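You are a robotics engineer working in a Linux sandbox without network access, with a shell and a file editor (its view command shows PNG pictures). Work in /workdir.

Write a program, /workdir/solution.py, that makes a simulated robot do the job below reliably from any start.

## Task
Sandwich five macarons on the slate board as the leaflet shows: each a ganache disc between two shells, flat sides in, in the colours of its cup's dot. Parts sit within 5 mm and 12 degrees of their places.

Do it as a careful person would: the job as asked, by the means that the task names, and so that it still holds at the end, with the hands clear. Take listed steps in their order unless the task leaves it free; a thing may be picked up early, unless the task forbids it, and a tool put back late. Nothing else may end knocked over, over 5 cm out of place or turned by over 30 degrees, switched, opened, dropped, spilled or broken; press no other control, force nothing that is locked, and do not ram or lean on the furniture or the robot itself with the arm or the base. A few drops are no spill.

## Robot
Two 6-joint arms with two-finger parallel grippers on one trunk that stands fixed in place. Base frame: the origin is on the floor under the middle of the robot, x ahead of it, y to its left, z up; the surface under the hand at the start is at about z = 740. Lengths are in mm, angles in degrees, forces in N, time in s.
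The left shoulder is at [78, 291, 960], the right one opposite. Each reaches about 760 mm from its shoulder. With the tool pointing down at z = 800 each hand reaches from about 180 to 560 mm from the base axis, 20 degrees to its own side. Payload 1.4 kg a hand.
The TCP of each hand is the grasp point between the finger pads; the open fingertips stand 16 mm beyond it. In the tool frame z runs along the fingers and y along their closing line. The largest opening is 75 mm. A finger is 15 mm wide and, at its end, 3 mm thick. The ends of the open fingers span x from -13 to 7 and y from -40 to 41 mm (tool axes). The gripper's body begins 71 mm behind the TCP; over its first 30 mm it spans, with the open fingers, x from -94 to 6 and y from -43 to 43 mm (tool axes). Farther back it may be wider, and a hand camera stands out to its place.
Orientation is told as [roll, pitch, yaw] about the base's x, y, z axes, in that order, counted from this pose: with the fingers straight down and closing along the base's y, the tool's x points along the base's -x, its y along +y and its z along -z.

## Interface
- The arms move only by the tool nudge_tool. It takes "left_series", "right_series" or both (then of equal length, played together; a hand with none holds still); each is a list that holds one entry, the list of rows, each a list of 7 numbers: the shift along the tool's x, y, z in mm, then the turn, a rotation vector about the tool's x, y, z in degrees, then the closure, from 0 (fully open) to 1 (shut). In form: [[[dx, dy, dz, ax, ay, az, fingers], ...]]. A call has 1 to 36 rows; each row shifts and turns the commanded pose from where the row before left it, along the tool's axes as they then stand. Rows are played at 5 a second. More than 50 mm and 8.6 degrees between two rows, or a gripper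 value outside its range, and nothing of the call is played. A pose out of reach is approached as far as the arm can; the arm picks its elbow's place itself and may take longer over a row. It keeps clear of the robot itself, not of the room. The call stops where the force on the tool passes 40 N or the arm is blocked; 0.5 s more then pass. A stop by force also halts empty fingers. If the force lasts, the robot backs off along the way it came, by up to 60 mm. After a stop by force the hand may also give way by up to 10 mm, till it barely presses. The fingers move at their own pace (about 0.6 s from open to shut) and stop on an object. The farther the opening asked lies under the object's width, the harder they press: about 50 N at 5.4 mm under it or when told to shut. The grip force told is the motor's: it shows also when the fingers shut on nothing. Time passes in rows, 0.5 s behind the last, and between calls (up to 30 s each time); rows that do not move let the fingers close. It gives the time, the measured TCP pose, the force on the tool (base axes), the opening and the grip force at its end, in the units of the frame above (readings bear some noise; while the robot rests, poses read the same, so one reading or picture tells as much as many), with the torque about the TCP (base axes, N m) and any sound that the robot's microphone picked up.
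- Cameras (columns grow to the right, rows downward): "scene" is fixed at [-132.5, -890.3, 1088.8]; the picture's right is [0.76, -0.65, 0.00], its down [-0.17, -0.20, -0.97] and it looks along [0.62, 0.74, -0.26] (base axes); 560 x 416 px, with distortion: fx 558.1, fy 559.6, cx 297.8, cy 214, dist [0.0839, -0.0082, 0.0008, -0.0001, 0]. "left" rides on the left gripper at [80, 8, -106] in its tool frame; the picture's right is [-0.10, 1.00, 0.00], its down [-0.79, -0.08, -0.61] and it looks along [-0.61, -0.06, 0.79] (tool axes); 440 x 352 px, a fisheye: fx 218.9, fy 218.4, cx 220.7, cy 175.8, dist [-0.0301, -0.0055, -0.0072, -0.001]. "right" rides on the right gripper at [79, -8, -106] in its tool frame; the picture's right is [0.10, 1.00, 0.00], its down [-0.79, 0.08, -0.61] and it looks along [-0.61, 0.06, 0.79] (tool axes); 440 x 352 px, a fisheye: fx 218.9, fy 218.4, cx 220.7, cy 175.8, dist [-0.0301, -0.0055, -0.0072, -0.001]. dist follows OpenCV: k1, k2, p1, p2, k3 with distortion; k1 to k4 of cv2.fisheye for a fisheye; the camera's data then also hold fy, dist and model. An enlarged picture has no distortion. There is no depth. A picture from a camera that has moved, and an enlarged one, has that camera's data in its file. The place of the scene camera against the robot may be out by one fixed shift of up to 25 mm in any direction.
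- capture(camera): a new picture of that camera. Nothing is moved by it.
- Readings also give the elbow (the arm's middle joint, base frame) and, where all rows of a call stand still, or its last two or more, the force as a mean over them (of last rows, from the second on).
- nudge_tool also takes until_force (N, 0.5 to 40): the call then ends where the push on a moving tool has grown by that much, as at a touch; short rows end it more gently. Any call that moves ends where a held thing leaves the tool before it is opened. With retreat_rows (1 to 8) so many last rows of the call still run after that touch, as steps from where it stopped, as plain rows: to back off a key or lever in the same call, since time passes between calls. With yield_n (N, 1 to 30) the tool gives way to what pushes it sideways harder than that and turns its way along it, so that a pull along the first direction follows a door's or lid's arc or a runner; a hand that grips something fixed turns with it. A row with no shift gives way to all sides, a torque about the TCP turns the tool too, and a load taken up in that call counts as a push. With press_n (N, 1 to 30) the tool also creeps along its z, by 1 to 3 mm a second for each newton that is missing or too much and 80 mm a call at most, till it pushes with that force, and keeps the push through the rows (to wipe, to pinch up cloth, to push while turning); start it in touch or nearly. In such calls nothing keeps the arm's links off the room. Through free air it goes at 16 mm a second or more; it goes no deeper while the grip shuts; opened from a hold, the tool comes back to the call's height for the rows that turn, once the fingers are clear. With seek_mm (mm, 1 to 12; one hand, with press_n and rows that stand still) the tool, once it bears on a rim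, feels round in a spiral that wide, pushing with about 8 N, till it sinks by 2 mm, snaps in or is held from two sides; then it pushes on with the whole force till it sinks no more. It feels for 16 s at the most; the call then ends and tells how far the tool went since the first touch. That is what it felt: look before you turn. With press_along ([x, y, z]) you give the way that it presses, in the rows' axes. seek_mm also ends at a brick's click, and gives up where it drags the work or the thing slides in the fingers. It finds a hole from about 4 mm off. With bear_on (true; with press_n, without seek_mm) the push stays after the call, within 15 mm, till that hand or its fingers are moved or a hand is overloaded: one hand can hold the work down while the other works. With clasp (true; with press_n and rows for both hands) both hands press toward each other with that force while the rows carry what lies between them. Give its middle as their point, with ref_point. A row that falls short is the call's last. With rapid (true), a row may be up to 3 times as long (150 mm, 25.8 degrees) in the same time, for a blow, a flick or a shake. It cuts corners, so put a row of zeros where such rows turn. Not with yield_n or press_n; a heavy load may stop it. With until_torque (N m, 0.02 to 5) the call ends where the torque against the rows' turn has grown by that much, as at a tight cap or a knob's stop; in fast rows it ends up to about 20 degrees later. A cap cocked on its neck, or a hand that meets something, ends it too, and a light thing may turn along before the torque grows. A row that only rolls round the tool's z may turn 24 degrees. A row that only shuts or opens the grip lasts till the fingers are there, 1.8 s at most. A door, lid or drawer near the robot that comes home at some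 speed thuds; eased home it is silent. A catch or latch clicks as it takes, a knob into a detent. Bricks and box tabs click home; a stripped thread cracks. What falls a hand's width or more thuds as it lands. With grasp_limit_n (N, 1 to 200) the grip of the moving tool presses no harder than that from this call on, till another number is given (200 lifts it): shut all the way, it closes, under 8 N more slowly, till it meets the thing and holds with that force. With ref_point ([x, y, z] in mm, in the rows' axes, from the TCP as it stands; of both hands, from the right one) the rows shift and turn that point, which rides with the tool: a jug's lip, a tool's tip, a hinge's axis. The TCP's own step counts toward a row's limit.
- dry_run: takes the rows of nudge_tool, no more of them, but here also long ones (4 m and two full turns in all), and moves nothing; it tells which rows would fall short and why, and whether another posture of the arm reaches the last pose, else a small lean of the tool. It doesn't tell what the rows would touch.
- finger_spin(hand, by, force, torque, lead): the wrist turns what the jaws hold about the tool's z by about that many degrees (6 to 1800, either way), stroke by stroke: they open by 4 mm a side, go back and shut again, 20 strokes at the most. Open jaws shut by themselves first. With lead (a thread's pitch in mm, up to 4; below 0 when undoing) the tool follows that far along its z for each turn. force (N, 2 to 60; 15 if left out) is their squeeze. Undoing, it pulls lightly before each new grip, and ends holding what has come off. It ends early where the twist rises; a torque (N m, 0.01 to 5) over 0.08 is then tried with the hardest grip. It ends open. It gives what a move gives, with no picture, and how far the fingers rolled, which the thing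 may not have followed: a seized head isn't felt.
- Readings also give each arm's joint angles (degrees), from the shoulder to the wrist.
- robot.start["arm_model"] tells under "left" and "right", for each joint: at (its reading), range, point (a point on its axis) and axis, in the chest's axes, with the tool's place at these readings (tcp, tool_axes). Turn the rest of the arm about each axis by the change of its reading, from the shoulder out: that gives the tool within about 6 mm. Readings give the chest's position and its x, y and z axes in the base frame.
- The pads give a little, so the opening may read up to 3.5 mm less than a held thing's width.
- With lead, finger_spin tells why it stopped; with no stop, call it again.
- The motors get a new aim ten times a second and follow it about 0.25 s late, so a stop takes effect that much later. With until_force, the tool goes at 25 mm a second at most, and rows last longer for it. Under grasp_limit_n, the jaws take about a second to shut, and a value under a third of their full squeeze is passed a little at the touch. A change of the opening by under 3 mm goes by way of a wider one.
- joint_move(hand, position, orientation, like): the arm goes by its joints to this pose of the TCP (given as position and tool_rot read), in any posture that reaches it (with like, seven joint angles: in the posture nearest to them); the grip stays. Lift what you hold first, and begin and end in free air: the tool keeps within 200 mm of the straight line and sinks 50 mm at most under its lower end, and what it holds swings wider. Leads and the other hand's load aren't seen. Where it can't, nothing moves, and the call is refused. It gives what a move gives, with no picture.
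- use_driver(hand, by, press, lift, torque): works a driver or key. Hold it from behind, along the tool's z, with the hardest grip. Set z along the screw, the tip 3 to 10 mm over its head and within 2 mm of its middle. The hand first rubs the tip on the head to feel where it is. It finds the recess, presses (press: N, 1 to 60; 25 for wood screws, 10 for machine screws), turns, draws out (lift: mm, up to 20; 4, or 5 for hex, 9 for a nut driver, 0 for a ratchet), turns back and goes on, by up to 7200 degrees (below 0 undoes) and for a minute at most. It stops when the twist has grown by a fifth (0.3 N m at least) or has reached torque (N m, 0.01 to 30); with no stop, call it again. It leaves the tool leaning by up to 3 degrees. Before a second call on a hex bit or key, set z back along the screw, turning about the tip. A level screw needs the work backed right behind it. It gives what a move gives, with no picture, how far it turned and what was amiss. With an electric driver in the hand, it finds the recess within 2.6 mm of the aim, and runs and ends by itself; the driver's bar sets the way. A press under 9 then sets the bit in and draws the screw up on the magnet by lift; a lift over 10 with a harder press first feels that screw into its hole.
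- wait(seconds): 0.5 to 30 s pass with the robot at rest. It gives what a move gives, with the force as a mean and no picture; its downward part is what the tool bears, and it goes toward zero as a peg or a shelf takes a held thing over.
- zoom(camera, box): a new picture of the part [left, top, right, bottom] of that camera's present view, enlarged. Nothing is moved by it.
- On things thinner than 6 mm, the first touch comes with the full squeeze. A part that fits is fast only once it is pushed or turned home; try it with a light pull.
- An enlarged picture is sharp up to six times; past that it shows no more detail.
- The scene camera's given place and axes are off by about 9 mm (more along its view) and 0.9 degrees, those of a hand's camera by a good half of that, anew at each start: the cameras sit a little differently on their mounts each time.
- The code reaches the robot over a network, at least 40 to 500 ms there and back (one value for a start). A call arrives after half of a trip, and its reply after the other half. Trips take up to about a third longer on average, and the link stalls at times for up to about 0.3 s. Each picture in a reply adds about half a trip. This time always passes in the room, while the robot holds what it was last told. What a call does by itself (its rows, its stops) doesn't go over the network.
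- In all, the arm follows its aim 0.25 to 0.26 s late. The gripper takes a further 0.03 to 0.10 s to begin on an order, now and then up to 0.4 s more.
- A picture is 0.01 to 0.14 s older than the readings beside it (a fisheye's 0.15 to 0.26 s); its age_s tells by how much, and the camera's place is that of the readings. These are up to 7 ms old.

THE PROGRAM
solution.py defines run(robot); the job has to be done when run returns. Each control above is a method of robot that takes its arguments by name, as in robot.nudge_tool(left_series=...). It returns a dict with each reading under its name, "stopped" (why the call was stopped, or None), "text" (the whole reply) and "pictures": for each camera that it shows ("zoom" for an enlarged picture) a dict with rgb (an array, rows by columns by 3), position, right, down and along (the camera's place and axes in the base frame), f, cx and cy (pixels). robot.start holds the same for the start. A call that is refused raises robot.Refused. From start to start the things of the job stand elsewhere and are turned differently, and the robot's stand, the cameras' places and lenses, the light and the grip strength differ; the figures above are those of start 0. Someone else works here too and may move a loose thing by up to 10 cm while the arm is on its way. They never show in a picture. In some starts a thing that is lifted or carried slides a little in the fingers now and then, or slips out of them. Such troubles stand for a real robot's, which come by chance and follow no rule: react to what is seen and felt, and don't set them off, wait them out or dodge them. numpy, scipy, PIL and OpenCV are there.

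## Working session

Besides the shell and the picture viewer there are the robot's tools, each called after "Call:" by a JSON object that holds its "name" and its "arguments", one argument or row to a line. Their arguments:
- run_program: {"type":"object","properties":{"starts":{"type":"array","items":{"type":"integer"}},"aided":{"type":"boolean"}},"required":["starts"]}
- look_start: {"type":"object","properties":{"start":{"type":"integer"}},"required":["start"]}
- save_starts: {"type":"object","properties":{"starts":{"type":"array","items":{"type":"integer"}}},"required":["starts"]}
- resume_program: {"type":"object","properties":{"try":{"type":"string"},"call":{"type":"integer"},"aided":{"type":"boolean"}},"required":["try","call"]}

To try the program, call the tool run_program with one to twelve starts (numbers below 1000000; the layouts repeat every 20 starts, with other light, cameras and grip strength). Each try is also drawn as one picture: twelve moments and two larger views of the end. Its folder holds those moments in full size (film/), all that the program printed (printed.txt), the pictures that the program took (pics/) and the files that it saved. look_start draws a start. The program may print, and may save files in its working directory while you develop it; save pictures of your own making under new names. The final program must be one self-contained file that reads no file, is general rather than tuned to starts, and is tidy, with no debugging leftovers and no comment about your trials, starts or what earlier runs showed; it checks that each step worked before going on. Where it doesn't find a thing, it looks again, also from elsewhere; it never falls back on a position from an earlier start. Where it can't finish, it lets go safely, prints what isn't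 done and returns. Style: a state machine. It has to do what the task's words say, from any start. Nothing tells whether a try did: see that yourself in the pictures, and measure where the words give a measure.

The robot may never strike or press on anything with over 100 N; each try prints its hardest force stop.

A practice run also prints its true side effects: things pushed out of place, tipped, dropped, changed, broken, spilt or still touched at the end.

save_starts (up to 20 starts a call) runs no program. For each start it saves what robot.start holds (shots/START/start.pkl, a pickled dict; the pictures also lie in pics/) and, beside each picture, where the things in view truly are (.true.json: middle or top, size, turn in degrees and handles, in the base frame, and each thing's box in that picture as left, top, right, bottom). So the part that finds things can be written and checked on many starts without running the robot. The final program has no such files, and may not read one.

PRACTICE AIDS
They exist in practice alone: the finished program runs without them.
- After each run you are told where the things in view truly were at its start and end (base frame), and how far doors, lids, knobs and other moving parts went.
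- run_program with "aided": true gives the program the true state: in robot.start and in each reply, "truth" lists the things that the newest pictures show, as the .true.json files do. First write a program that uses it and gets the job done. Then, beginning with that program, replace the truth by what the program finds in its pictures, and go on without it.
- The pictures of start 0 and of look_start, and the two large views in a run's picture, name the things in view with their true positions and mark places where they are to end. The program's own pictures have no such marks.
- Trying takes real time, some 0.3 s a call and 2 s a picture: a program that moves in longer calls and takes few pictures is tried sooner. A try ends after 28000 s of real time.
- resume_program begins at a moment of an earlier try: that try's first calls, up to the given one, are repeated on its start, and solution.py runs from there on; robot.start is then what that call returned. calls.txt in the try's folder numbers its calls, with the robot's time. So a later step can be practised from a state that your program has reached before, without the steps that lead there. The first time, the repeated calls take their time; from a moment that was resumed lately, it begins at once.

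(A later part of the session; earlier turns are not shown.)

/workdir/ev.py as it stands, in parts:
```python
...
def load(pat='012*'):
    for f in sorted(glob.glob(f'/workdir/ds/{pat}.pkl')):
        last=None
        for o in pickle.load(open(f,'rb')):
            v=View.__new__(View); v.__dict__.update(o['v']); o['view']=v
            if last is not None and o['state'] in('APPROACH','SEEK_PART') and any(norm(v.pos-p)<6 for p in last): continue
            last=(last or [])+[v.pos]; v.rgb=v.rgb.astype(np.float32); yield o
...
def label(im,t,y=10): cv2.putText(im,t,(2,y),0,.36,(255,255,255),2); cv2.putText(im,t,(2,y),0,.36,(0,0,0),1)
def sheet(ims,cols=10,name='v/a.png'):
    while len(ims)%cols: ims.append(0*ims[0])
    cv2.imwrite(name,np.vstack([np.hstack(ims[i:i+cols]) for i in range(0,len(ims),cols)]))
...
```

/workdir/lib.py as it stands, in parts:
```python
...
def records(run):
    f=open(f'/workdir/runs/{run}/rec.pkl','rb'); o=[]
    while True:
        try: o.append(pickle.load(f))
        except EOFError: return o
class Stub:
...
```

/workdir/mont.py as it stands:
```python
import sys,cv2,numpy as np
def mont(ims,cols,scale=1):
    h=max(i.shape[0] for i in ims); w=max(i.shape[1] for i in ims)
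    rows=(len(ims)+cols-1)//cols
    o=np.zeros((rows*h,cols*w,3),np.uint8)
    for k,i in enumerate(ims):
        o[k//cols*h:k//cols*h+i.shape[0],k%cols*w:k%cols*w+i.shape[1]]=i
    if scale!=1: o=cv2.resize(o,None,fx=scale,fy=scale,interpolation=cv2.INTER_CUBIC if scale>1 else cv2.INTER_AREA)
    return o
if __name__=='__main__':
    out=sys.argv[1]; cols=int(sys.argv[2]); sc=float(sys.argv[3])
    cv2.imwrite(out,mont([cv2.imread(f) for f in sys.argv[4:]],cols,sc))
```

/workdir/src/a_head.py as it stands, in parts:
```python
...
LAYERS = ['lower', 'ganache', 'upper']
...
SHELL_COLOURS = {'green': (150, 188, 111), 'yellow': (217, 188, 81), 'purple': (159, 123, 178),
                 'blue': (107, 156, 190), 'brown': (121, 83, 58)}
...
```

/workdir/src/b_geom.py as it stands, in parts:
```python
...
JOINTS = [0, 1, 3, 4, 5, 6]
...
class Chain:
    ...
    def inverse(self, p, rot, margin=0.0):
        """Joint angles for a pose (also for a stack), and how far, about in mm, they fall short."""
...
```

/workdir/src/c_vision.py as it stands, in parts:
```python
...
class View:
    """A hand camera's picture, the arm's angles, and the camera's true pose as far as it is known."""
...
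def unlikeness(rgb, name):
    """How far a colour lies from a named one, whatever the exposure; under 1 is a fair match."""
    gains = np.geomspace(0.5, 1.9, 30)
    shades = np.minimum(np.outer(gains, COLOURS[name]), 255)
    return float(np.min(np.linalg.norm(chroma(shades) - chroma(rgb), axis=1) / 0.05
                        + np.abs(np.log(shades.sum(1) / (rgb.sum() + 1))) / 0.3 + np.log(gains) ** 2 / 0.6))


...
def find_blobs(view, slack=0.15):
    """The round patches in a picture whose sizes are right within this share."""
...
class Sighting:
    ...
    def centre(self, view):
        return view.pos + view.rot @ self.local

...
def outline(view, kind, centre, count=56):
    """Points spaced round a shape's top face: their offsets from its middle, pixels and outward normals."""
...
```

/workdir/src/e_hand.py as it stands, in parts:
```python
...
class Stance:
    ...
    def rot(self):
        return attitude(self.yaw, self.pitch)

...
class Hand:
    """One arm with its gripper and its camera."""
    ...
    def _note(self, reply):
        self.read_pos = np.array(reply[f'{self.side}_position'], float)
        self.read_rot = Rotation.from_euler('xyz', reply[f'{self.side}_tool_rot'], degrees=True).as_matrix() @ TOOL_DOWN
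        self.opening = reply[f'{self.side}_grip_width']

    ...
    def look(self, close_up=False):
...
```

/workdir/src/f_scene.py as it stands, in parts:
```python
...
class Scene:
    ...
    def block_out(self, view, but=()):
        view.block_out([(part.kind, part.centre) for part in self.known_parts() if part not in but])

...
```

View /workdir/v/b.png

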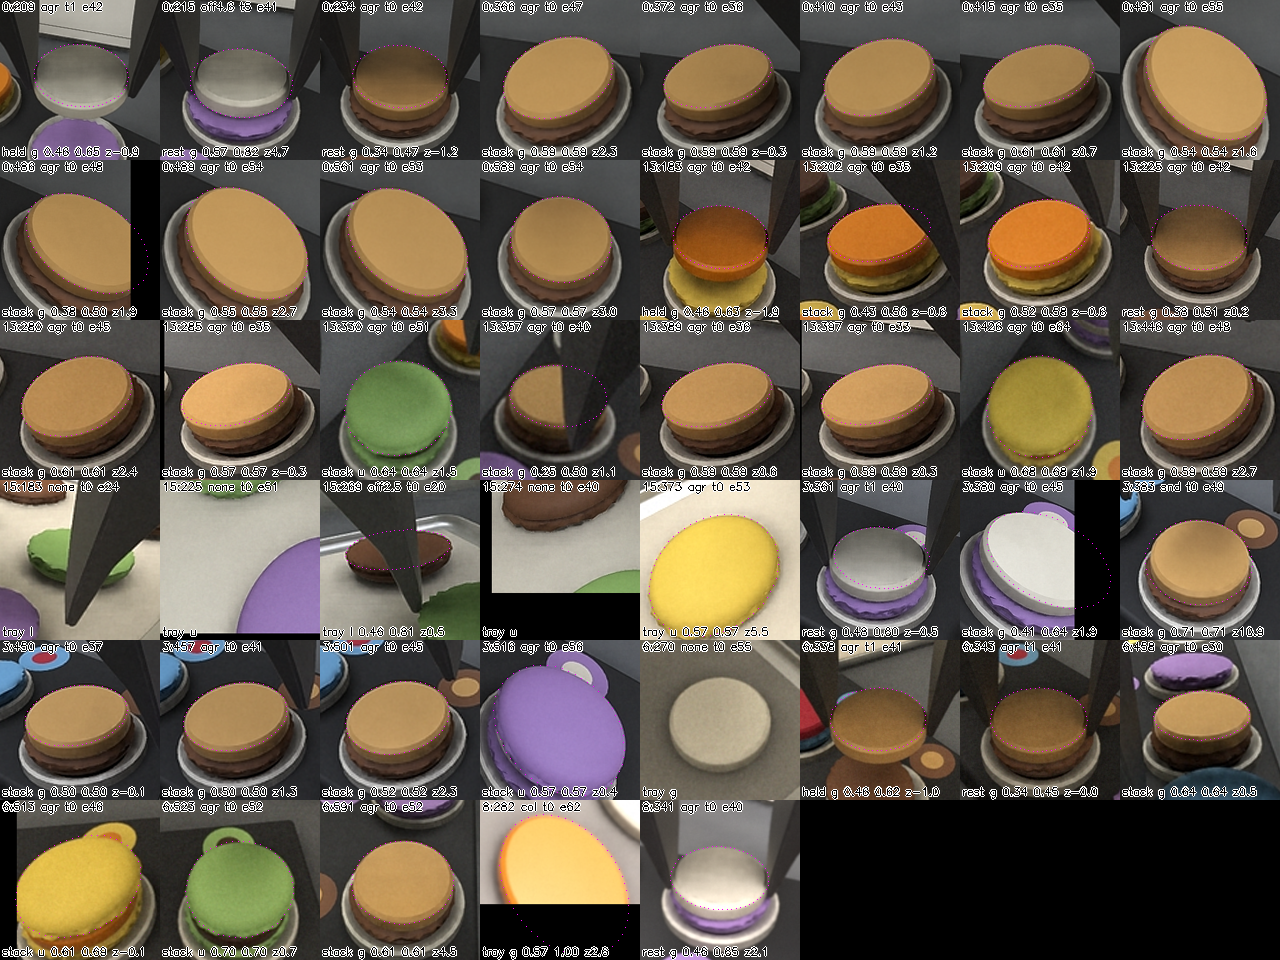

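View /workdir/v/a.png

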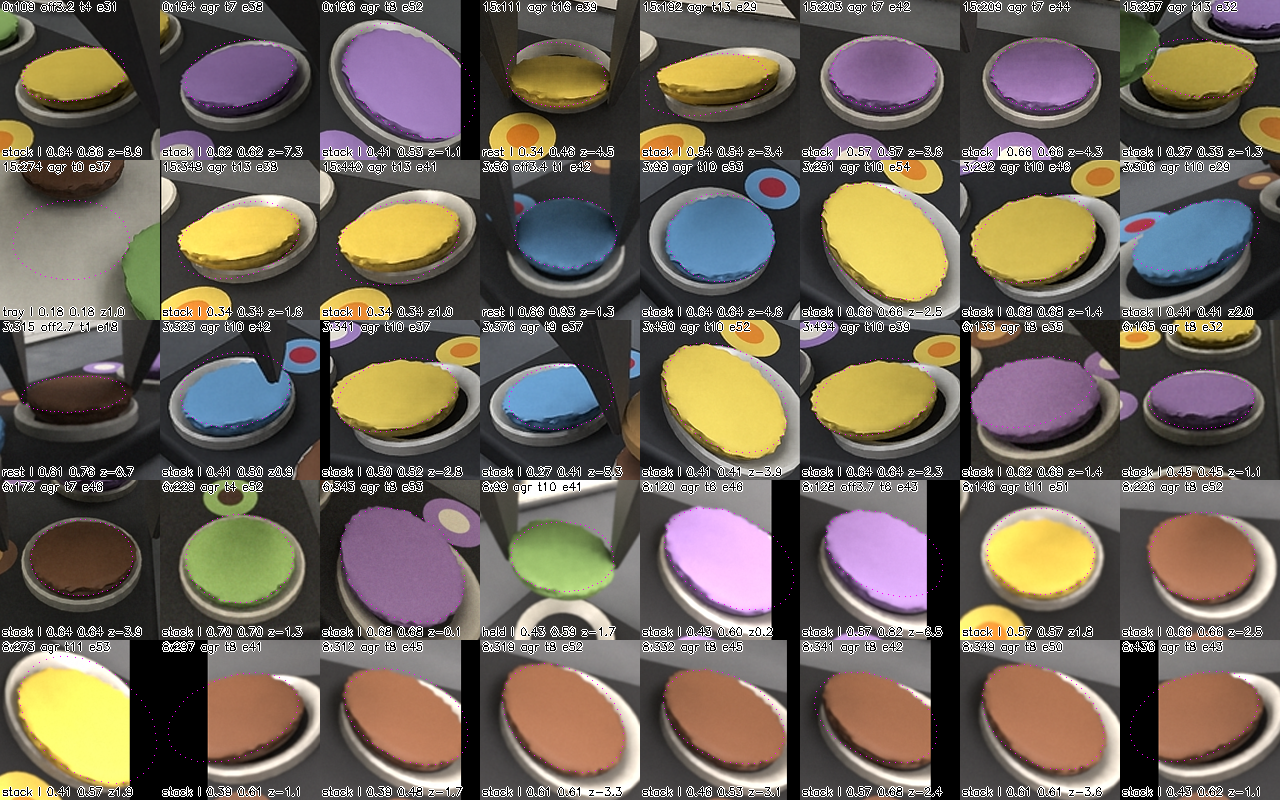

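```bash
cd /workdir && grep -n -E "^==|leaflet|  find|^\[\(" runs/012_start15/log.txt | head -40 | cut -c1-420; grep -n -A14 "APPROACH green" runs/012_start15/log.txt | grep -v " pic" | head -34 | cut -c1-170; grep -A8 "AIM green" runs/012_start15/log.txt | head -12 | cut -c1-170
```

```text
1:== SURVEY None
18:leaflet (np.float32(0.79269004), Mark(centre=array([ 437., -214.,    0.]), yaw=0.0, anchor=None))
60:== SURVEY None
77:leaflet (np.float32(0.816756), Mark(centre=array([ 571.7, -270.6,    0. ]), yaw=-2.0, anchor=None))
119:  find green lower shell [589.5  44.1   0. ] 0.25 1.00
120:  find yellow lower shell [389.5  35.9   0. ] 0.55 1.00
121:  find purple lower shell [523.2  41.1   0. ] 0.55 1.00
122:  find brown lower shell [656.7  46.7   0. ] 0.57 0.92
123:  find blue lower shell [456.4  38.2   0. ] 0.37 1.00
124:  find chocolate ganache [ 502.2 -637.8    0. ] 0.81 0.11
125:  find mango ganache [ 441.5 -551.8    0. ] 1.22 -1.00
126:  find vanilla ganache [ 436.1 -637.2    0. ] 0.89 0.00
127:  find caramel ganache [ 571.1 -573.3    0. ] 0.87 -0.48
128:  find raspberry ganache [ 503.8 -570.5    0. ] 0.88 -0.47
129:  find green upper shell [584.  111.9   0. ] 0.53 -0.66
130:  find yellow upper shell [384.5 103.3   0. ] 0.42 -1.00
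131:  find purple upper shell [517.6 109.    0. ] 0.73 -1.00
132:  find brown upper shell [650.6 114.5   0. ] 0.80 -0.42
133:  find blue upper shell [451.2 106.1   0. ] 0.67 -1.00
134:leaflet (np.float32(0.9047233), Mark(centre=array([ 568.7, -270.5,    0. ]), yaw=-2.0, anchor=None))
135:[('green', 'chocolate'), ('yellow', 'mango'), ('purple', 'vanilla'), ('brown', 'caramel'), ('blue', 'raspberry')] Mark(centre=array([ 474.4, -251.4,    0. ]), yaw=np.float64(-91.19813574874284), anchor=None) [array([ 0. , -0.3,  0.4,  2.4, -0.6,  2.3,  0.1,  0. ,  0.6,  0. , -0. , -3.1,  0.1, -0.8, -0. ,  0.1, -0.1,  6.7,  0.6,  1.6]), array([ 0.3,  0.9,  0.1,  2.3,  1.8,  1.2,  0. ,  0.1,  0.3, -1.6,  2.1, -0.1,
136:== CHOOSE None
140:== APPROACH yellow lower shell
149:== GRASP yellow lower shell
157:== CARRY yellow lower shell
162:== AIM yellow lower shell
173:== SET_DOWN yellow lower shell
187:== SET_DOWN yellow lower shell
201:== SET_DOWN yellow lower shell
213:== SET_DOWN yellow lower shell
223:== RELEASE yellow lower shell
227:== CHECK yellow lower shell
231:== SEEK_PART yellow lower shell
237:== CHOOSE yellow lower shell
239:== APPROACH yellow lower shell
245:== SEEK_PART yellow lower shell
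251:== CHOOSE yellow lower shell
253:== APPROACH yellow lower shell
259:== SEEK_PART yellow lower shell
265:== CHOOSE yellow lower shell
573:== APPROACH green lower shell
574- move l 21 {} t 328.6 F [-3.0, 0.7, -0.5] w 54.0 0.1  
575-   to [587.5  49.5 805. ] -25 25 miss [-0.7 -0.6  1.1]
577-  obs [] 0 drift [0. 0. 0.] z []
578-== SEEK_PART green lower shell
579- move l 4 {} t 330.2 F [2.6, -1.2, 1.4] w 75.0 0.1  
580-   to [520.   48.3 855. ] -29 25 miss [-0.8 -0.7 -0.6]
582-  obs [] 0 drift [0. 0. 0.] z []
583-  find green lower shell [545.2  68.    0. ] 2.27 0.00
584-  find brown lower shell [600.4  71.4   0. ] 3.09 0.00
585-  find green upper shell [542.1 128.    0. ] 2.35 0.00
586-  find purple upper shell [ 441.9 -315.9    0. ] 5.17 0.00
587-  find brown upper shell [596.6 129.7   0. ] 3.19 0.00
--
590:== APPROACH green lower shell
591- move l 4 {} t 332.4 F [-1.8, -0.1, 0.6] w 54.0 0.1  
592-   to [542.7  69.2 805. ] -26 25 miss [-0.6 -0.6  0. ]
594-  obs ['puru -1.0'] 1 drift [-0.5 -0.9 -0.1] z [-1.5]
595-== SEEK_PART green lower shell
596- move l 3 {} t 333.9 F [2.6, -1.1, -0.5] w 75.0 0.0  
597-   to [545.2  68.  855. ] -26 25 miss [ 2.8 -1.3  0.4]
599-  obs ['puru -1.0'] 8 drift [ 0.6 -0.6 -0. ] z [ 2.3  1.  -1.7 -1.1  0.4  1.2 -3.   0.2]
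600-  board 6 of 7 [ 0.1  0.5 -0. ] [0.2 1.1 0. ]
601-  find green lower shell [590.   47.7   0. ] 1.76 0.21
602-  find brown lower shell [657.2  50.8   0. ] 1.87 0.07
603-  find green upper shell [584.4 116.9   0. ] 1.59 0.09
604-  find brown upper shell [650.4 119.4   0. ] 2.17 0.07
--
607:== APPROACH green lower shell
608- move l 4 {} t 336.5 F [-2.0, 0.7, 0.1] w 54.0 0.2  
609-   to [587.5  48.9 805. ] -25 25 miss [ 3.  -1.1  3.8]
611-  obs [] 0 drift [0. 0. 0.] z []
612-== SEEK_PART green lower shell
613- move l 4 {} t 338.2 F [2.9, -1.0, 0.1] w 75.0 0.1  
== AIM green lower shell
 pic 257 zoom left
  obs [] 5 drift [-0.  -0.  -0.8] z [-3.3  0.3  0.3  0.3 -0.8]
  board 5 of 5 [-0.  -0.1 -0. ] [0.2 0.3 0.1]
  held [3.5 0.  1.5] miss [ 0.2 -0.3  2.5] 0.82 0.94 0
 move l 4 {} t 365.2 F [1.0, -1.0, -1.5] w 38.1 9.8  
   to [ 482.4 -124.5  773.4] -46 30 miss [-0.9  3.  -5.2]
 pic 259 zoom left
  obs [] 3 drift [-0.6 -0.2 -0.5] z [ 3.3 -1.6  4.1]
--
== AIM green lower shell
 pic 264 zoom left
```

```bash
cd /workdir && cat > t28.py <<'E'
from lib import *
R=records('012_start15'); rob=Stub(R[0][2]); h=Hand(rob,'left'); print(h.chain.limits.T)
for n in range(222,236):
    k,kw,r=R[n]
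    if k=='nudge_tool':
        h._note(r); q,sh=h.chain.inverse(h.read_pos,h.read_rot); print(n,np.array(r['left_joint angles'])[JOINTS],q,'%.1f'%sh,h.read_pos,r['left_tool_rot'])
    else:
        rob.zoom=rob.capture=lambda **k:r; p=h.read_pos; v=h.look(k=='zoom'); print('   pic',v.q,h.read_pos-p)
E
python3 t28.py
```

```text
[[-148.  -88.    2.  -88.    2. -118.]
 [ 173.  118.  175.   88.  178.  118.]]
   pic [ 52.19  83.15   6.91  78.3  103.33  69.32] [ 139.88 -446.48 -133.4 ]
223 [-54.    6.2  97.4  74.1  89.4   0.6] [-53.98   6.26  97.34  74.1   89.43   0.62] 0.0 [218.5 514.4 981.3] [-0.6, -2.3, 54.6]
224 [25.2 72.5 26.  53.2 87.7 -1. ] [25.24 72.51 26.02 53.1  87.7  -0.94] 0.0 [598.6  39.4 830.1] [-1.8, -28.4, -26.3]
   pic [25.21 73.01 25.3  53.82 87.65 -0.95] [-1.17  0.78 -1.81]
226 [28.3 47.8 62.1 42.4 87.1 -0.9] [28.29 47.77 62.02 42.46 87.13 -0.9 ] 0.0 [531.1  37.7 878. ] [-2.4, -27.8, -29.3]
   pic [28.28 47.61 62.   42.28 87.08 -0.91] [ 0.88 -0.58  1.81]
228 [25.4 52.3 65.4 33.8 87.8 -0.9] [25.44 52.33 65.41 33.69 87.79 -0.94] 0.0 [554.1  58.6 828.4] [-1.7, -28.6, -26.5]
   pic [25.4  52.44 65.23 33.85 87.72 -0.89] [ 0.05  0.06 -0.16]
230 [25.1 51.6 55.1 44.5 87.7 -1.1] [25.09 51.68 54.99 44.57 87.72 -1.07] 0.0 [561.   58.9 879.2] [-1.7, -28.8, -26.3]
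   pic [25.06 51.67 54.97 44.7  87.62 -1.1 ] [-0.36  0.18  0.04]
232 [25.  72.6 25.4 53.1 87.6 -0.9] [25.05 72.81 24.91 53.32 87.64 -0.84] 0.0 [601.6  39.9 833.2] [-1.9, -29.0, -26.0]
   pic [25.02 73.11 24.31 53.8  87.57 -0.86] [-0.38  0.32 -0.29]
234 [28.1 48.1 62.2 43.7 87.4 -0.8] [28.1  48.12 62.08 43.74 87.41 -0.82] 0.0 [527.   42.7 872.9] [-2.2, -26.1, -29.0]
   pic [28.05 47.88 62.01 43.69 87.33 -0.82] [ 0.86 -0.19  2.64]
```

```bash
cd /workdir && cat > show.py <<'E'
from ev import *
ims=[]
for a in sys.argv[1:]:
    run,ns=a.split(':'); ns=list(map(int,ns.split(',')))
    for o in pickle.load(open('ds/%s.pkl'%run.replace('_','_start'),'rb')):
        if o['n'] in ns:
            v=View.__new__(View); v.__dict__.update(o['v']); im=v.rgb[...,::-1].copy()
            for k,n,c,t in o['T']:
                if (c-v.pos)@v.rot[:,2]>30: cv2.polylines(im,[outline(v,k,c)[1].astype(np.int32)],True,(255,0,255))
            label(im,'%s %d refs %d'%(run,o['n'],o['refs'])); ims.append(cv2.resize(im,(440,352),interpolation=cv2.INTER_AREA))
sheet(ims,3)
E
python3 show.py 012_15:225,227,229,231,233,274
```

```text
(no output)
```

View /workdir/v/a.png

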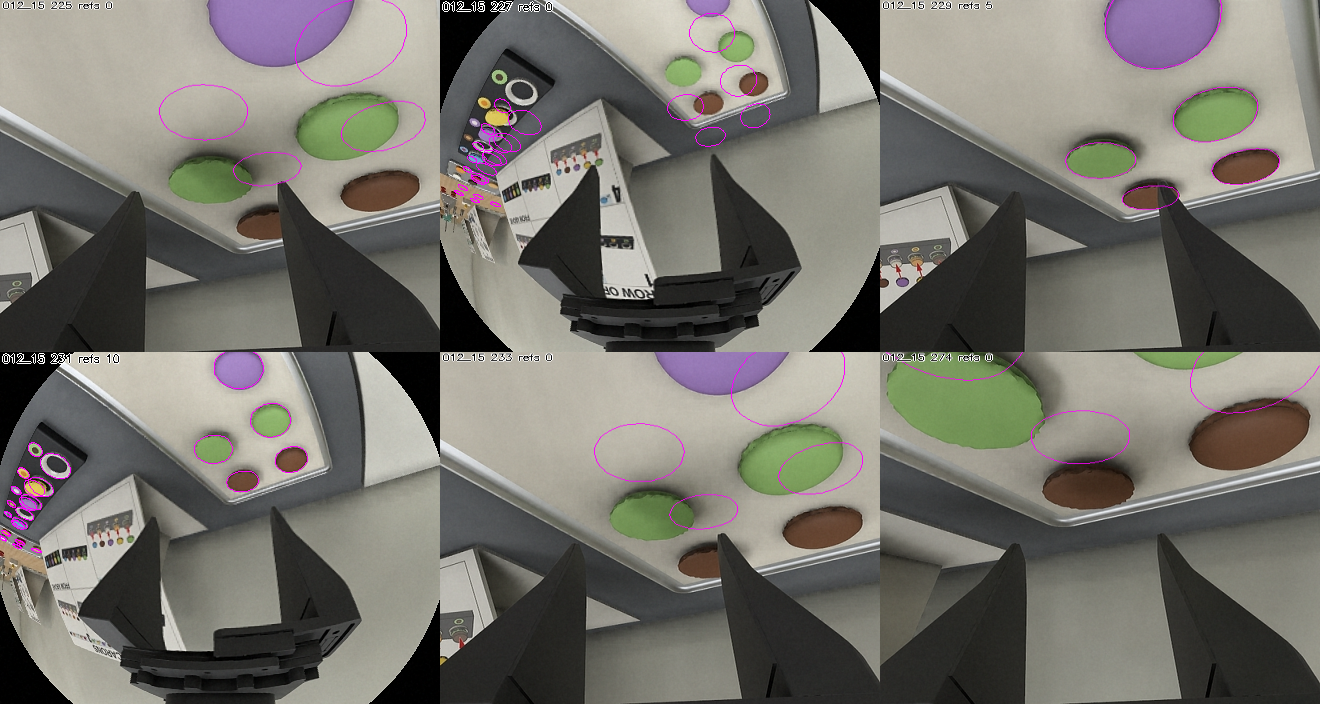

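```bash
cd /workdir && cat > t28.py <<'E'
from lib import *
R=records('012_start15')
for n in list(range(223,236))+[273,274]:
    k,kw,r=R[n]
    if k=='nudge_tool': print(n,r['clock'],len(list(kw.values())[0][0]),r['left_elbow'],r['left_wrist_force'],r['left_ft_torque'],[a for a in r if not a.startswith(('left','right','chest'))])
    else:
        p=list(r['pictures'].values())[0]; print('   ',n,r.get('clock'),p.get('age_s'),p['position'],p['along'],[(t['name'][:6],t['centre'],t['box']) for t in r['truth'] if t['name'].startswith('green')][:1])
print(R[225][2]['text'][:700]); print(R[226][2]['text'][:900])
E
python3 t28.py
```

```text
223 323.6 12 [88.0, 339.0, 1222.1] [0.9, -0.1, -0.5] [0.04, 0.02, 0.0] ['stopped', 'text', 'clock', 'truth', 'pictures']
224 328.6 21 [306.0, 184.0, 1038.9] [-3.0, 0.7, -0.5] [0.0, -0.02, -0.01] ['stopped', 'text', 'clock', 'truth', 'pictures']Traceback (most recent call last):
  File "/workdir/t28.py", line 7, in <module>
    p=list(r['pictures'].values())[0]; print('   ',n,r.get('clock'),p.get('age_s'),p['position'],p['along'],[(t['name'][:6],t['centre'],t['box']) for t in r['truth'] if t['name'].startswith('green')][:1])
                                                                                                                                        ~^^^^^^^
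KeyError: 'box'
```

```bash
cd /workdir && sed -i "s/,\[(t\['name'\]\[:6\].*$/)/" t28.py && python3 t28.py; sed -n 222,228p runs/012_start15/calls.txt | cut -c1-200; ls runs/012_start15/pics | sed -n 150,160p
```

```text
223 323.6 12 [88.0, 339.0, 1222.1] [0.9, -0.1, -0.5] [0.04, 0.02, 0.0] ['stopped', 'text', 'clock', 'truth', 'pictures']
224 328.6 21 [306.0, 184.0, 1038.9] [-3.0, 0.7, -0.5] [0.0, -0.02, -0.01] ['stopped', 'text', 'clock', 'truth', 'pictures']
    225 None 0.196 [495.  103.  885.6] [ 0.78 -0.48 -0.41]
226 330.2 4 [250.0, 197.9, 1138.0] [2.6, -1.2, 1.4] [0.01, 0.0, 0.03] ['stopped', 'text', 'clock', 'truth', 'pictures']
    227 None 0.189 [433.4 106.3 936.5] [ 0.75 -0.53 -0.41]
228 332.4 4 [267.0, 202.0, 1121.0] [-1.8, -0.1, 0.6] [0.01, 0.05, -0.01] ['stopped', 'text', 'clock', 'truth', 'pictures']
    229 None 0.197 [451.3 121.9 884.3] [ 0.78 -0.48 -0.4 ]
230 333.9 3 [266.0, 203.9, 1124.1] [2.6, -1.1, -0.5] [-0.02, -0.02, 0.01] ['stopped', 'text', 'clock', 'truth', 'pictures']
    231 None 0.207 [457.5 122.2 934.9] [ 0.78 -0.48 -0.4 ]
232 336.5 4 [306.0, 185.0, 1039.0] [-2.0, 0.7, 0.1] [-0.01, 0.01, -0.02] ['stopped', 'text', 'clock', 'truth', 'pictures']
    233 None 0.197 [497.8 103.1 888.3] [ 0.78 -0.48 -0.4 ]
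234 338.2 4 [251.0, 198.1, 1136.1] [2.9, -1.0, 0.1] [0.04, 0.02, 0.04] ['stopped', 'text', 'clock', 'truth', 'pictures']
    235 None 0.21 [430.2 110.  935.8] [ 0.74 -0.51 -0.43]
273 380.4 3 [312.0, 195.1, 1035.0] [-4.6, 0.9, 1.0] [-0.04, -0.04, 0.01] ['stopped', 'text', 'clock', 'truth', 'pictures']
    274 None 0.192 [549.5 104.8 856.2] [ 0.87 -0.47 -0.16]
1.62 times; it has an f, cx and cy of its own
clock: 330.2
left_position: [531.1, 37.7, 878.0]
left_tool_rot: [-2.4, -27.8, -29.3]
left_wrist_force: [2.6, -1.2, 1.4]
left_ft_torque: [0.01, 0.0, 0.03]
left_grip_width: 75.0
left_grasp_force: 0.1
left_joint angles: [28.3, 47.8, 0.0, 62.1, 42.4, 87.1, -0.9]
left_elbow: [250.0, 197.9, 1138.0]
right_position: [274.6, -455.3, 984.3]
right_tool_rot: [-1.6, -2.4, -33.4]
right_wrist_force: [1.0, -0.9, -0.5]
right_ft_torque: [-0.01, -0.01, 0.01]
right_grip_width: 75.0
right_grasp_force: 0.0
right_joint angles: [-34.7, 5.7, 0.0, 97.3, 74.6, 91.5, -1.3]
right_elbow: [98.2, -325.9, 1223.1]
left joints allow a turn about the tool's z of: [120.0, -120.0]
chest position: [-0.1, -0.1, 960.0]
chest axes: [[1.0, 0.0, 0.0], [0.0, 1.0, 0.0], [0.0, 0.0, 1.0]]
222 319.8 s zoom
223 323.6 s nudge_tool
224 328.6 s nudge_tool
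225 328.7 s zoom
226 330.2 s nudge_tool
227 330.3 s capture
228 332.4 s nudge_tool
173_zoom.png
175_right.json
175_right.png
177_zoom.json
177_zoom.png
179_right.json
179_right.png
182_zoom.json
182_zoom.png
184_zoom.json
184_zoom.png
```

```bash
cd /workdir && cat > t29.py <<'E'
from ev import *
from scipy.optimize import least_squares
O={o['n']:o for o in pickle.load(open('ds/012_start15.pkl','rb'))}
R=records('012_start15')
for n in (225,227,229,231,233,235):
    o=O[n]; v=View.__new__(View); v.__dict__.update(o['v']); v.rgb=v.rgb.astype(np.float32); v.block_out()
    B=[b for b in find_blobs(v,.6) if b.sort=='disc']
    T=[(k,nm,c) for k,nm,c,t in O[231]['T'] if k in LAYERS]
    print(n,v.pos,[(min(SHELL_COLOURS,key=lambda s:unlikeness(b.colour,s))[:3],b.centre[:2].round().tolist(),round(b.width)) for b in B])
    print('    truth',[(t['name'][:3],t['centre']) for t in R[n][2]['truth'] if t['name'][:3] in('gre','bro') ])
E
python3 t29.py; python3 - <<'E'
from PIL import Image
import glob
fs=[glob.glob(f'/workdir/runs/012_start15/pics/{n}_*.png') for n in (225,227,229,231)]
print(fs)
E
cat runs/012_start15/pics/227_left.json
```

```text
225 [485.8  109.56 878.44] [('gre', [644.0, 101.0], 51), ('bro', [740.0, 104.0], 52), ('gre', [656.0, 10.0], 56)]
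    truth [('gre', [602.0, 44.0, 749.0]), ('gre', [600.0, 112.0, 749.0]), ('bro', [669.0, 47.0, 749.0]), ('bro', [667.0, 115.0, 749.0])]
227 [424.1  112.97 929.54] [('pur', [441.0, -208.0], 39), ('gre', [545.0, 68.0], 38), ('gre', [542.0, 128.0], 38), ('bro', [600.0, 71.0], 36), ('blu', [442.0, -316.0], 38), ('bro', [597.0, 130.0], 35), ('bro', [415.0, -424.0], 34)]
    truth [('gre', [602.0, 44.0, 749.0]), ('gre', [600.0, 112.0, 749.0]), ('bro', [669.0, 47.0, 749.0]), ('bro', [667.0, 115.0, 749.0])]
229 [441.8  128.97 877.58] [('bro', [653.0, 121.0], 40), ('gre', [586.0, 118.0], 40), ('gre', [593.0, 49.0], 43)]
    truth [('gre', [602.0, 44.0, 749.0]), ('gre', [600.0, 112.0, 749.0]), ('bro', [669.0, 47.0, 749.0]), ('bro', [667.0, 115.0, 749.0])]
231 [448.06 128.41 928.09] [('bro', [650.0, 121.0], 39), ('gre', [584.0, 118.0], 41), ('bro', [656.0, 52.0], 41), ('gre', [589.0, 49.0], 42), ('pur', [470.0, -280.0], 46)]
    truth [('gre', [602.0, 44.0, 749.0]), ('gre', [600.0, 112.0, 749.0]), ('bro', [669.0, 47.0, 749.0]), ('bro', [667.0, 115.0, 749.0])]
233 [488.63 109.55 881.03] [('gre', [637.0, 106.0], 49), ('bro', [729.0, 109.0], 51), ('gre', [649.0, 18.0], 54)]
    truth [('gre', [602.0, 44.0, 749.0]), ('gre', [600.0, 112.0, 749.0]), ('bro', [669.0, 47.0, 749.0]), ('bro', [667.0, 115.0, 749.0])]
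235 [420.84 116.73 929.11] [('pur', [450.0, -228.0], 40), ('pur', [495.0, 123.0], 39), ('gre', [558.0, 62.0], 40), ('gre', [554.0, 125.0], 39), ('bro', [617.0, 66.0], 38), ('bro', [612.0, 127.0], 36), ('blu', [451.0, -346.0], 37)]
    truth [('gre', [602.0, 44.0, 749.0]), ('gre', [600.0, 112.0, 749.0]), ('bro', [669.0, 47.0, 749.0]), ('bro', [667.0, 115.0, 749.0])]
[[], [], ['/workdir/runs/012_start15/pics/229_zoom.png'], []]cat: runs/012_start15/pics/227_left.json: No such file or directory
```

```bash
cd /workdir && ls && wc -l src/*.py && cat src/a_head.py src/b_geom.py
```

```text
build.py
cal1.py
cal2.py
cal3.py
cal4.py
cal5.pkl
cal5.py
cal6.py
ds
ds2.py
dsl.py
ev.py
exp1.py
exp_base.py
harness.py
kin.py
lib.py
log.txt
mont.py
moves.pkl
old
pics
pics.py
replay.py
runs
shots
show.py
solution.py
sp.pkl
src
start0
t1.py
t10.py
t11.py
t12.py
t13.py
t14.py
t15.py
t16.py
t17.py
t18.py
t19.py
t2.py
t20.py
t21.py
t22.py
t23.py
t24.py
t25.py
t26.py
t27.py
t28.py
t29.py
t3.py
t4.py
t5.py
t6.py
t7.py
t8.py
t9.py
tab.py
v
views.pkl
vis.py
x_dry.py
x_hunt.py
  109 src/a_head.py
   93 src/b_geom.py
  360 src/c_vision.py
  135 src/d_calib.py
  126 src/e_hand.py
  353 src/f_scene.py
  157 src/g_plan.py
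  410 src/h_job.py
 1743 total
"""Sandwich five macarons on the slate board.

The layers go on in the leaflet's order: all lower shells (flat side up), all
ganache discs, all upper shells (flat side down).  The hand cameras find the
things and calibrate the arms against them; every grasp and every placing is
aimed from a close picture and checked in another one.  A part that no single
arm can bring to its cup is handed over on a free spot of its tray.

Units: mm, degrees, N.  Positions are in the base frame unless said otherwise.
"""
import itertools
from collections import Counter
from copy import copy
from dataclasses import dataclass, field, replace
from enum import Enum, auto

import cv2
import numpy as np
from scipy.optimize import linear_sum_assignment
from scipy.spatial.transform import Rotation

# ---------------------------------------------------------------- the things

TABLE_Z, TRAY_Z, SLATE_Z, RIM_Z = 740.0, 744.0, 753.9, 758.1
CUP_OFFSETS, DOT_OFFSET = 66.0 * np.arange(-2, 3), 39.8
BOARD_HALF_SIZE, BOARD_MIDDLE = (168.0, 43.0), -13.5        # the middle lies this far beside the cups' line
UP = np.array([0.0, 0.0, 1.0])


def lathe(profile):
    """Points on a body of revolution, from (height, radius) pairs."""
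    turn = np.linspace(0, 2 * np.pi, 72, endpoint=False)
    return np.array([[r * np.cos(a), r * np.sin(a), z] for z, r in profile for a in turn])


SHELL_PROFILE = [(-5, 20.0), (-3, 20.65), (-0.5, 20.05), (1.5, 19.2), (3, 17.4), (4.2, 13.5), (5, 5)]
SHAPES = {
    'upper': lathe(SHELL_PROFILE),
    'lower': lathe([(-z, r) for z, r in SHELL_PROFILE]),
    'ganache': lathe([(-4, 17.5), (-3.1, 18.7), (3.1, 18.7), (4, 17.5)]),
    'dot': lathe([(0, 12.55)]),
    'rim': lathe([(0, 24.35), (SLATE_Z - RIM_Z, 24.35)]),
}
# The lit tops; the flanks under them may be lost in shadow.
FACES = {**SHAPES, 'lower': lathe([(5, 19.85), (3.3, 20.45)]), 'ganache': lathe([(4, 17.5), (3.1, 18.7)]),
         'rim': lathe([(0, 24.35)])}

DIAMETER = {'disc': 39.5, 'upper': 41.0, 'lower': 41.0, 'ganache': 37.2, 'dot': 25.1, 'rim': 48.7}
USUAL_Z = {'disc': 749.0, 'dot': SLATE_Z, 'rim': RIM_Z}
HALF_HEIGHT = {'lower': 5.0, 'ganache': 4.0, 'upper': 5.0}
FLAT_UP = {'lower': 1, 'ganache': 0, 'upper': -1}
LAYERS = ['lower', 'ganache', 'upper']
STACK_Z = {'lower': 759.0, 'ganache': 768.0, 'upper': 777.0}    # middles of the parts in a cup

SHELL_COLOURS = {'green': (150, 188, 111), 'yellow': (217, 188, 81), 'purple': (159, 123, 178),
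                 'blue': (107, 156, 190), 'brown': (121, 83, 58)}
GANACHE_COLOURS = {'mango': (240, 150, 58), 'vanilla': (228, 222, 205), 'caramel': (212, 165, 100),
                   'raspberry': (187, 56, 70), 'chocolate': (84, 63, 51)}
COLOURS = {**SHELL_COLOURS, **GANACHE_COLOURS}
# Hue range (degrees) and least saturations by which coloured discs are cut out of a picture.
HUE_BANDS = [((6, 66), (0.24, 0.32, 0.42)), ((66, 145), (0.15, 0.25)), ((172, 228), (0.14, 0.22, 0.3, 0.37)),
             ((245, 320), (0.09, 0.16, 0.22)), ((325, 368), (0.4,))]
WHITE_LEVELS = (110, 130, 150, 170, 190, 210, 228, 243)
LEAST_AGREEMENT = 0.7

LEAFLET_HALF_WIDTH, LEAFLET_LENGTH, LEAFLET_LEAN = 210.0, 300.0, 30.0

# ----------------------------------------------------------------- the robot

CAMERA_MOUNT = {'left': np.array([79.5, 7.8, -106.3]), 'right': np.array([79.5, -7.8, -106.3])}
FINGERTIP = np.array([6.5, 0.0, 16.0])      # tool frame: between the near corners of the tips
FULL_OPENING = 75.3
GRIP_FORCE, TOUCH_FORCE = 10, 12
CLOSE_UP = [110, 70, 330, 246]              # part of a hand camera's view around the fingertips
# Corners of a finger and of the gripper's body (tool frame; a finger's y counts from its pad).
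FINGER_ENDS = [np.array(corners, float) for corners in (
    [(6.5, 0, 16), (6.5, 3, 16), (-3.5, 0, 16), (-3.5, 3, 16), (6.5, 0, -12), (6.5, 7, -12), (-32, 0, -12)],
    [(6.5, 0, -12), (6.5, 7, -12), (-32, 0, -12), (6.5, 0, -66), (6.5, 28, -66), (-94, 0, -66), (-94, 24, -66)])]
GRIPPER_BODY = np.array([(x, y, z) for x in (6, -94) for y in (-62, 62) for z in (-62, -104)], float)
# Balls (x, y, z, radius) that stand for a finger and for the rest of the hand when room is reckoned.
FINGER_BALLS = np.array([(4.5, 1.5, 14, 2), (-2, 1.5, 14, 2), (2, 3, 0, 4.5), (-14, 3, 2, 4),
                         (-3, 7, -25, 9), (-42, 7, -25, 9), (-80, 12, -62, 14)])
BODY_BALLS = np.array([(x, y, -82, 19) for x in (-8, -78) for y in (-46, 0, 46)] + [(82, 0, -110, 20)])
ARM_RADIUS, LEAST_ELBOW = 50.0, 15.0
PLAY = np.array([0.03, 0.27, 0.12, 0.5, 0.45, 0.44])    # how far friction holds each joint behind its command
PLATFORM = np.array([-400, -500, 0]), np.array([168, 500, 856])     # the robot's own stand

# ------------------------------------------------------------------ the work

HOVER_Z = 805.0                                             # of the fingertips, between the places
TIP_HEIGHT = {'lower': 4.5, 'ganache': 1.8, 'upper': 1.2}   # of the fingertips over a held part's underside
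GRIP_SPREAD = np.array([2.0, 0.7, 1.2])                     # of a held part's place in the fingers
OPEN_BY = 13.0                                              # over a part's width
PITCHES = np.arange(-10.0, 46, 5)
RELAY_COST = 2.5
AIM_WITHIN, GOOD_WITHIN, ALLOWED = 1.8, 3.3, 5.0            # of a part from its place

# Stances as fingertips' x, y, z, then yaw and pitch.
PARKS = {'left': (203, 505, 965, 55, 0), 'right': (265, -443, 965, -35, 0)}
FIRST_LOOKS = [(340, -400, 950, -15, 55), (290, -340, 890, -15, 15), (300, -250, 870, 15, 30), (270, -130, 890, 5, 5)]
# The other looks hold for a leaflet that stands at NEAR_LEAFLET, and are shifted with the real one.
NEAR_LEAFLET = np.array([450.0, -190.0, 0.0])
CLOSE_LOOKS = {
    'right': [(340, -20, 850, 45, 30), (310, -100, 850, -10, 10), (320, -250, 835, 20, 20),
              (300, -500, 850, -25, 10), (380, -490, 835, -20, 30)],
    'left': [(340, 270, 950, -5, 55), (330, 290, 845, -45, 30), (430, 170, 835, -10, 30), (290, 160, 850, -5, 10),
             (330, 40, 845, 10, 25), (300, -20, 855, -50, 20)]}
# Places from which the whole table is seen, counted from the leaflet.
TABLE_LOOKS = [(-150, 0), (-150, -170), (-140, -340), (-20, -340), (-150, 170), (-130, 350), (-10, 350)]

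# ------------------------------------------------------------------ geometry

TOOL_DOWN = np.diag([-1.0, 1.0, -1.0])
JOINTS = [0, 1, 3, 4, 5, 6]


def norm(v):
    return float(np.linalg.norm(v))


def turn(rotvec):
    """Rotation matrix of a rotation vector in degrees (also of a stack of them)."""
    flat = Rotation.from_rotvec(np.reshape(rotvec, (-1, 3)), degrees=True).as_matrix()
    return flat.reshape(np.shape(rotvec) + (3,))


def rotvec(matrix):
    return Rotation.from_matrix(matrix.reshape(-1, 3, 3)).as_rotvec(degrees=True).reshape(matrix.shape[:-1])


def attitude(yaw, pitch):
    """Tool axes with a level closing line and the fingers leaning forward by pitch."""
    return turn(np.multiply.outer(yaw, UP)) @ turn(np.multiply.outer(pitch, [0, -1, 0])) @ TOOL_DOWN


def bearing(v):
    return float(np.degrees(np.arctan2(v[1], v[0])))


def heading(yaw):
    angle = np.radians(yaw)
    return np.stack([np.cos(angle), np.sin(angle), np.zeros_like(angle)], -1)


def gap(a, b):
    """Distance as seen from above."""
    return norm(np.subtract(a[:2], b[:2]))


def at_height(p, z):
    return np.array([p[0], p[1], z], float)


def flip(matrix):
    """Transpose, for stacks too."""
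    return np.swapaxes(matrix, -1, -2)


def apply(matrix, vector):
    """Matrix times vector, for stacks of either."""
    return (matrix @ np.asarray(vector, float)[..., None])[..., 0]


class Chain:
    """Kinematics of one arm."""

    def __init__(self, model, chest):
        self.home = np.array(model['at'])[JOINTS]
        self.limits = np.array(model['range'])[JOINTS]
        self.points = np.array(model['point'])[JOINTS] + chest
        axes = np.array(model['axis'])[JOINTS]
        self.axes = axes / np.linalg.norm(axes, axis=1, keepdims=True)
        self.tcp = np.array(model['tcp']) + chest
        self.tool = Rotation.from_matrix(np.array(model['tool_axes']).T).as_matrix()
        self.shoulder = self.points[0]

    def forward(self, q):
        """TCP, tool axes, joint points and joint axes at the angles q (also at a stack of them)."""
        steps = turn(self.axes * (q - self.home)[..., None])
        rot, shift = np.broadcast_to(np.eye(3), q.shape[:-1] + (3, 3)), np.zeros(3)
        points, axes = [], []
        for j in range(6):
            points.append(rot @ self.points[j] + shift)
            axes.append(rot @ self.axes[j])
            rot = rot @ steps[..., j, :, :]
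            shift = points[-1] - rot @ self.points[j]
        return rot @ self.tcp + shift, rot @ self.tool, np.stack(points, -2), np.stack(axes, -2)

    def inverse(self, p, rot, margin=0.0):
        """Joint angles for a pose (also for a stack), and how far, about in mm, they fall short."""
        q = np.broadcast_to(self.home, p.shape[:-1] + (6,)).copy()
        low, high = self.limits[:, 0] + margin, self.limits[:, 1] - margin
        for _ in range(20):
            here, rot_here, points, axes = self.forward(q)
            miss = np.concatenate([p - here, 200 * np.radians(rotvec(rot @ flip(rot_here)))], -1)
            jac = np.concatenate([np.cross(axes, here[..., None, :] - points), 200 * axes], -1)
            step = np.degrees(np.linalg.solve(jac @ flip(jac) + 20 * np.eye(6), jac @ miss[..., None]))[..., 0]
            step *= np.minimum(1, 25 / (np.abs(step).max(-1, keepdims=True) + 1e-9))
            q, before = np.clip(q + step, low, high), q
            if np.abs(q - before).max() < 0.003:
                break
        return q, np.linalg.norm(miss, axis=-1)
```

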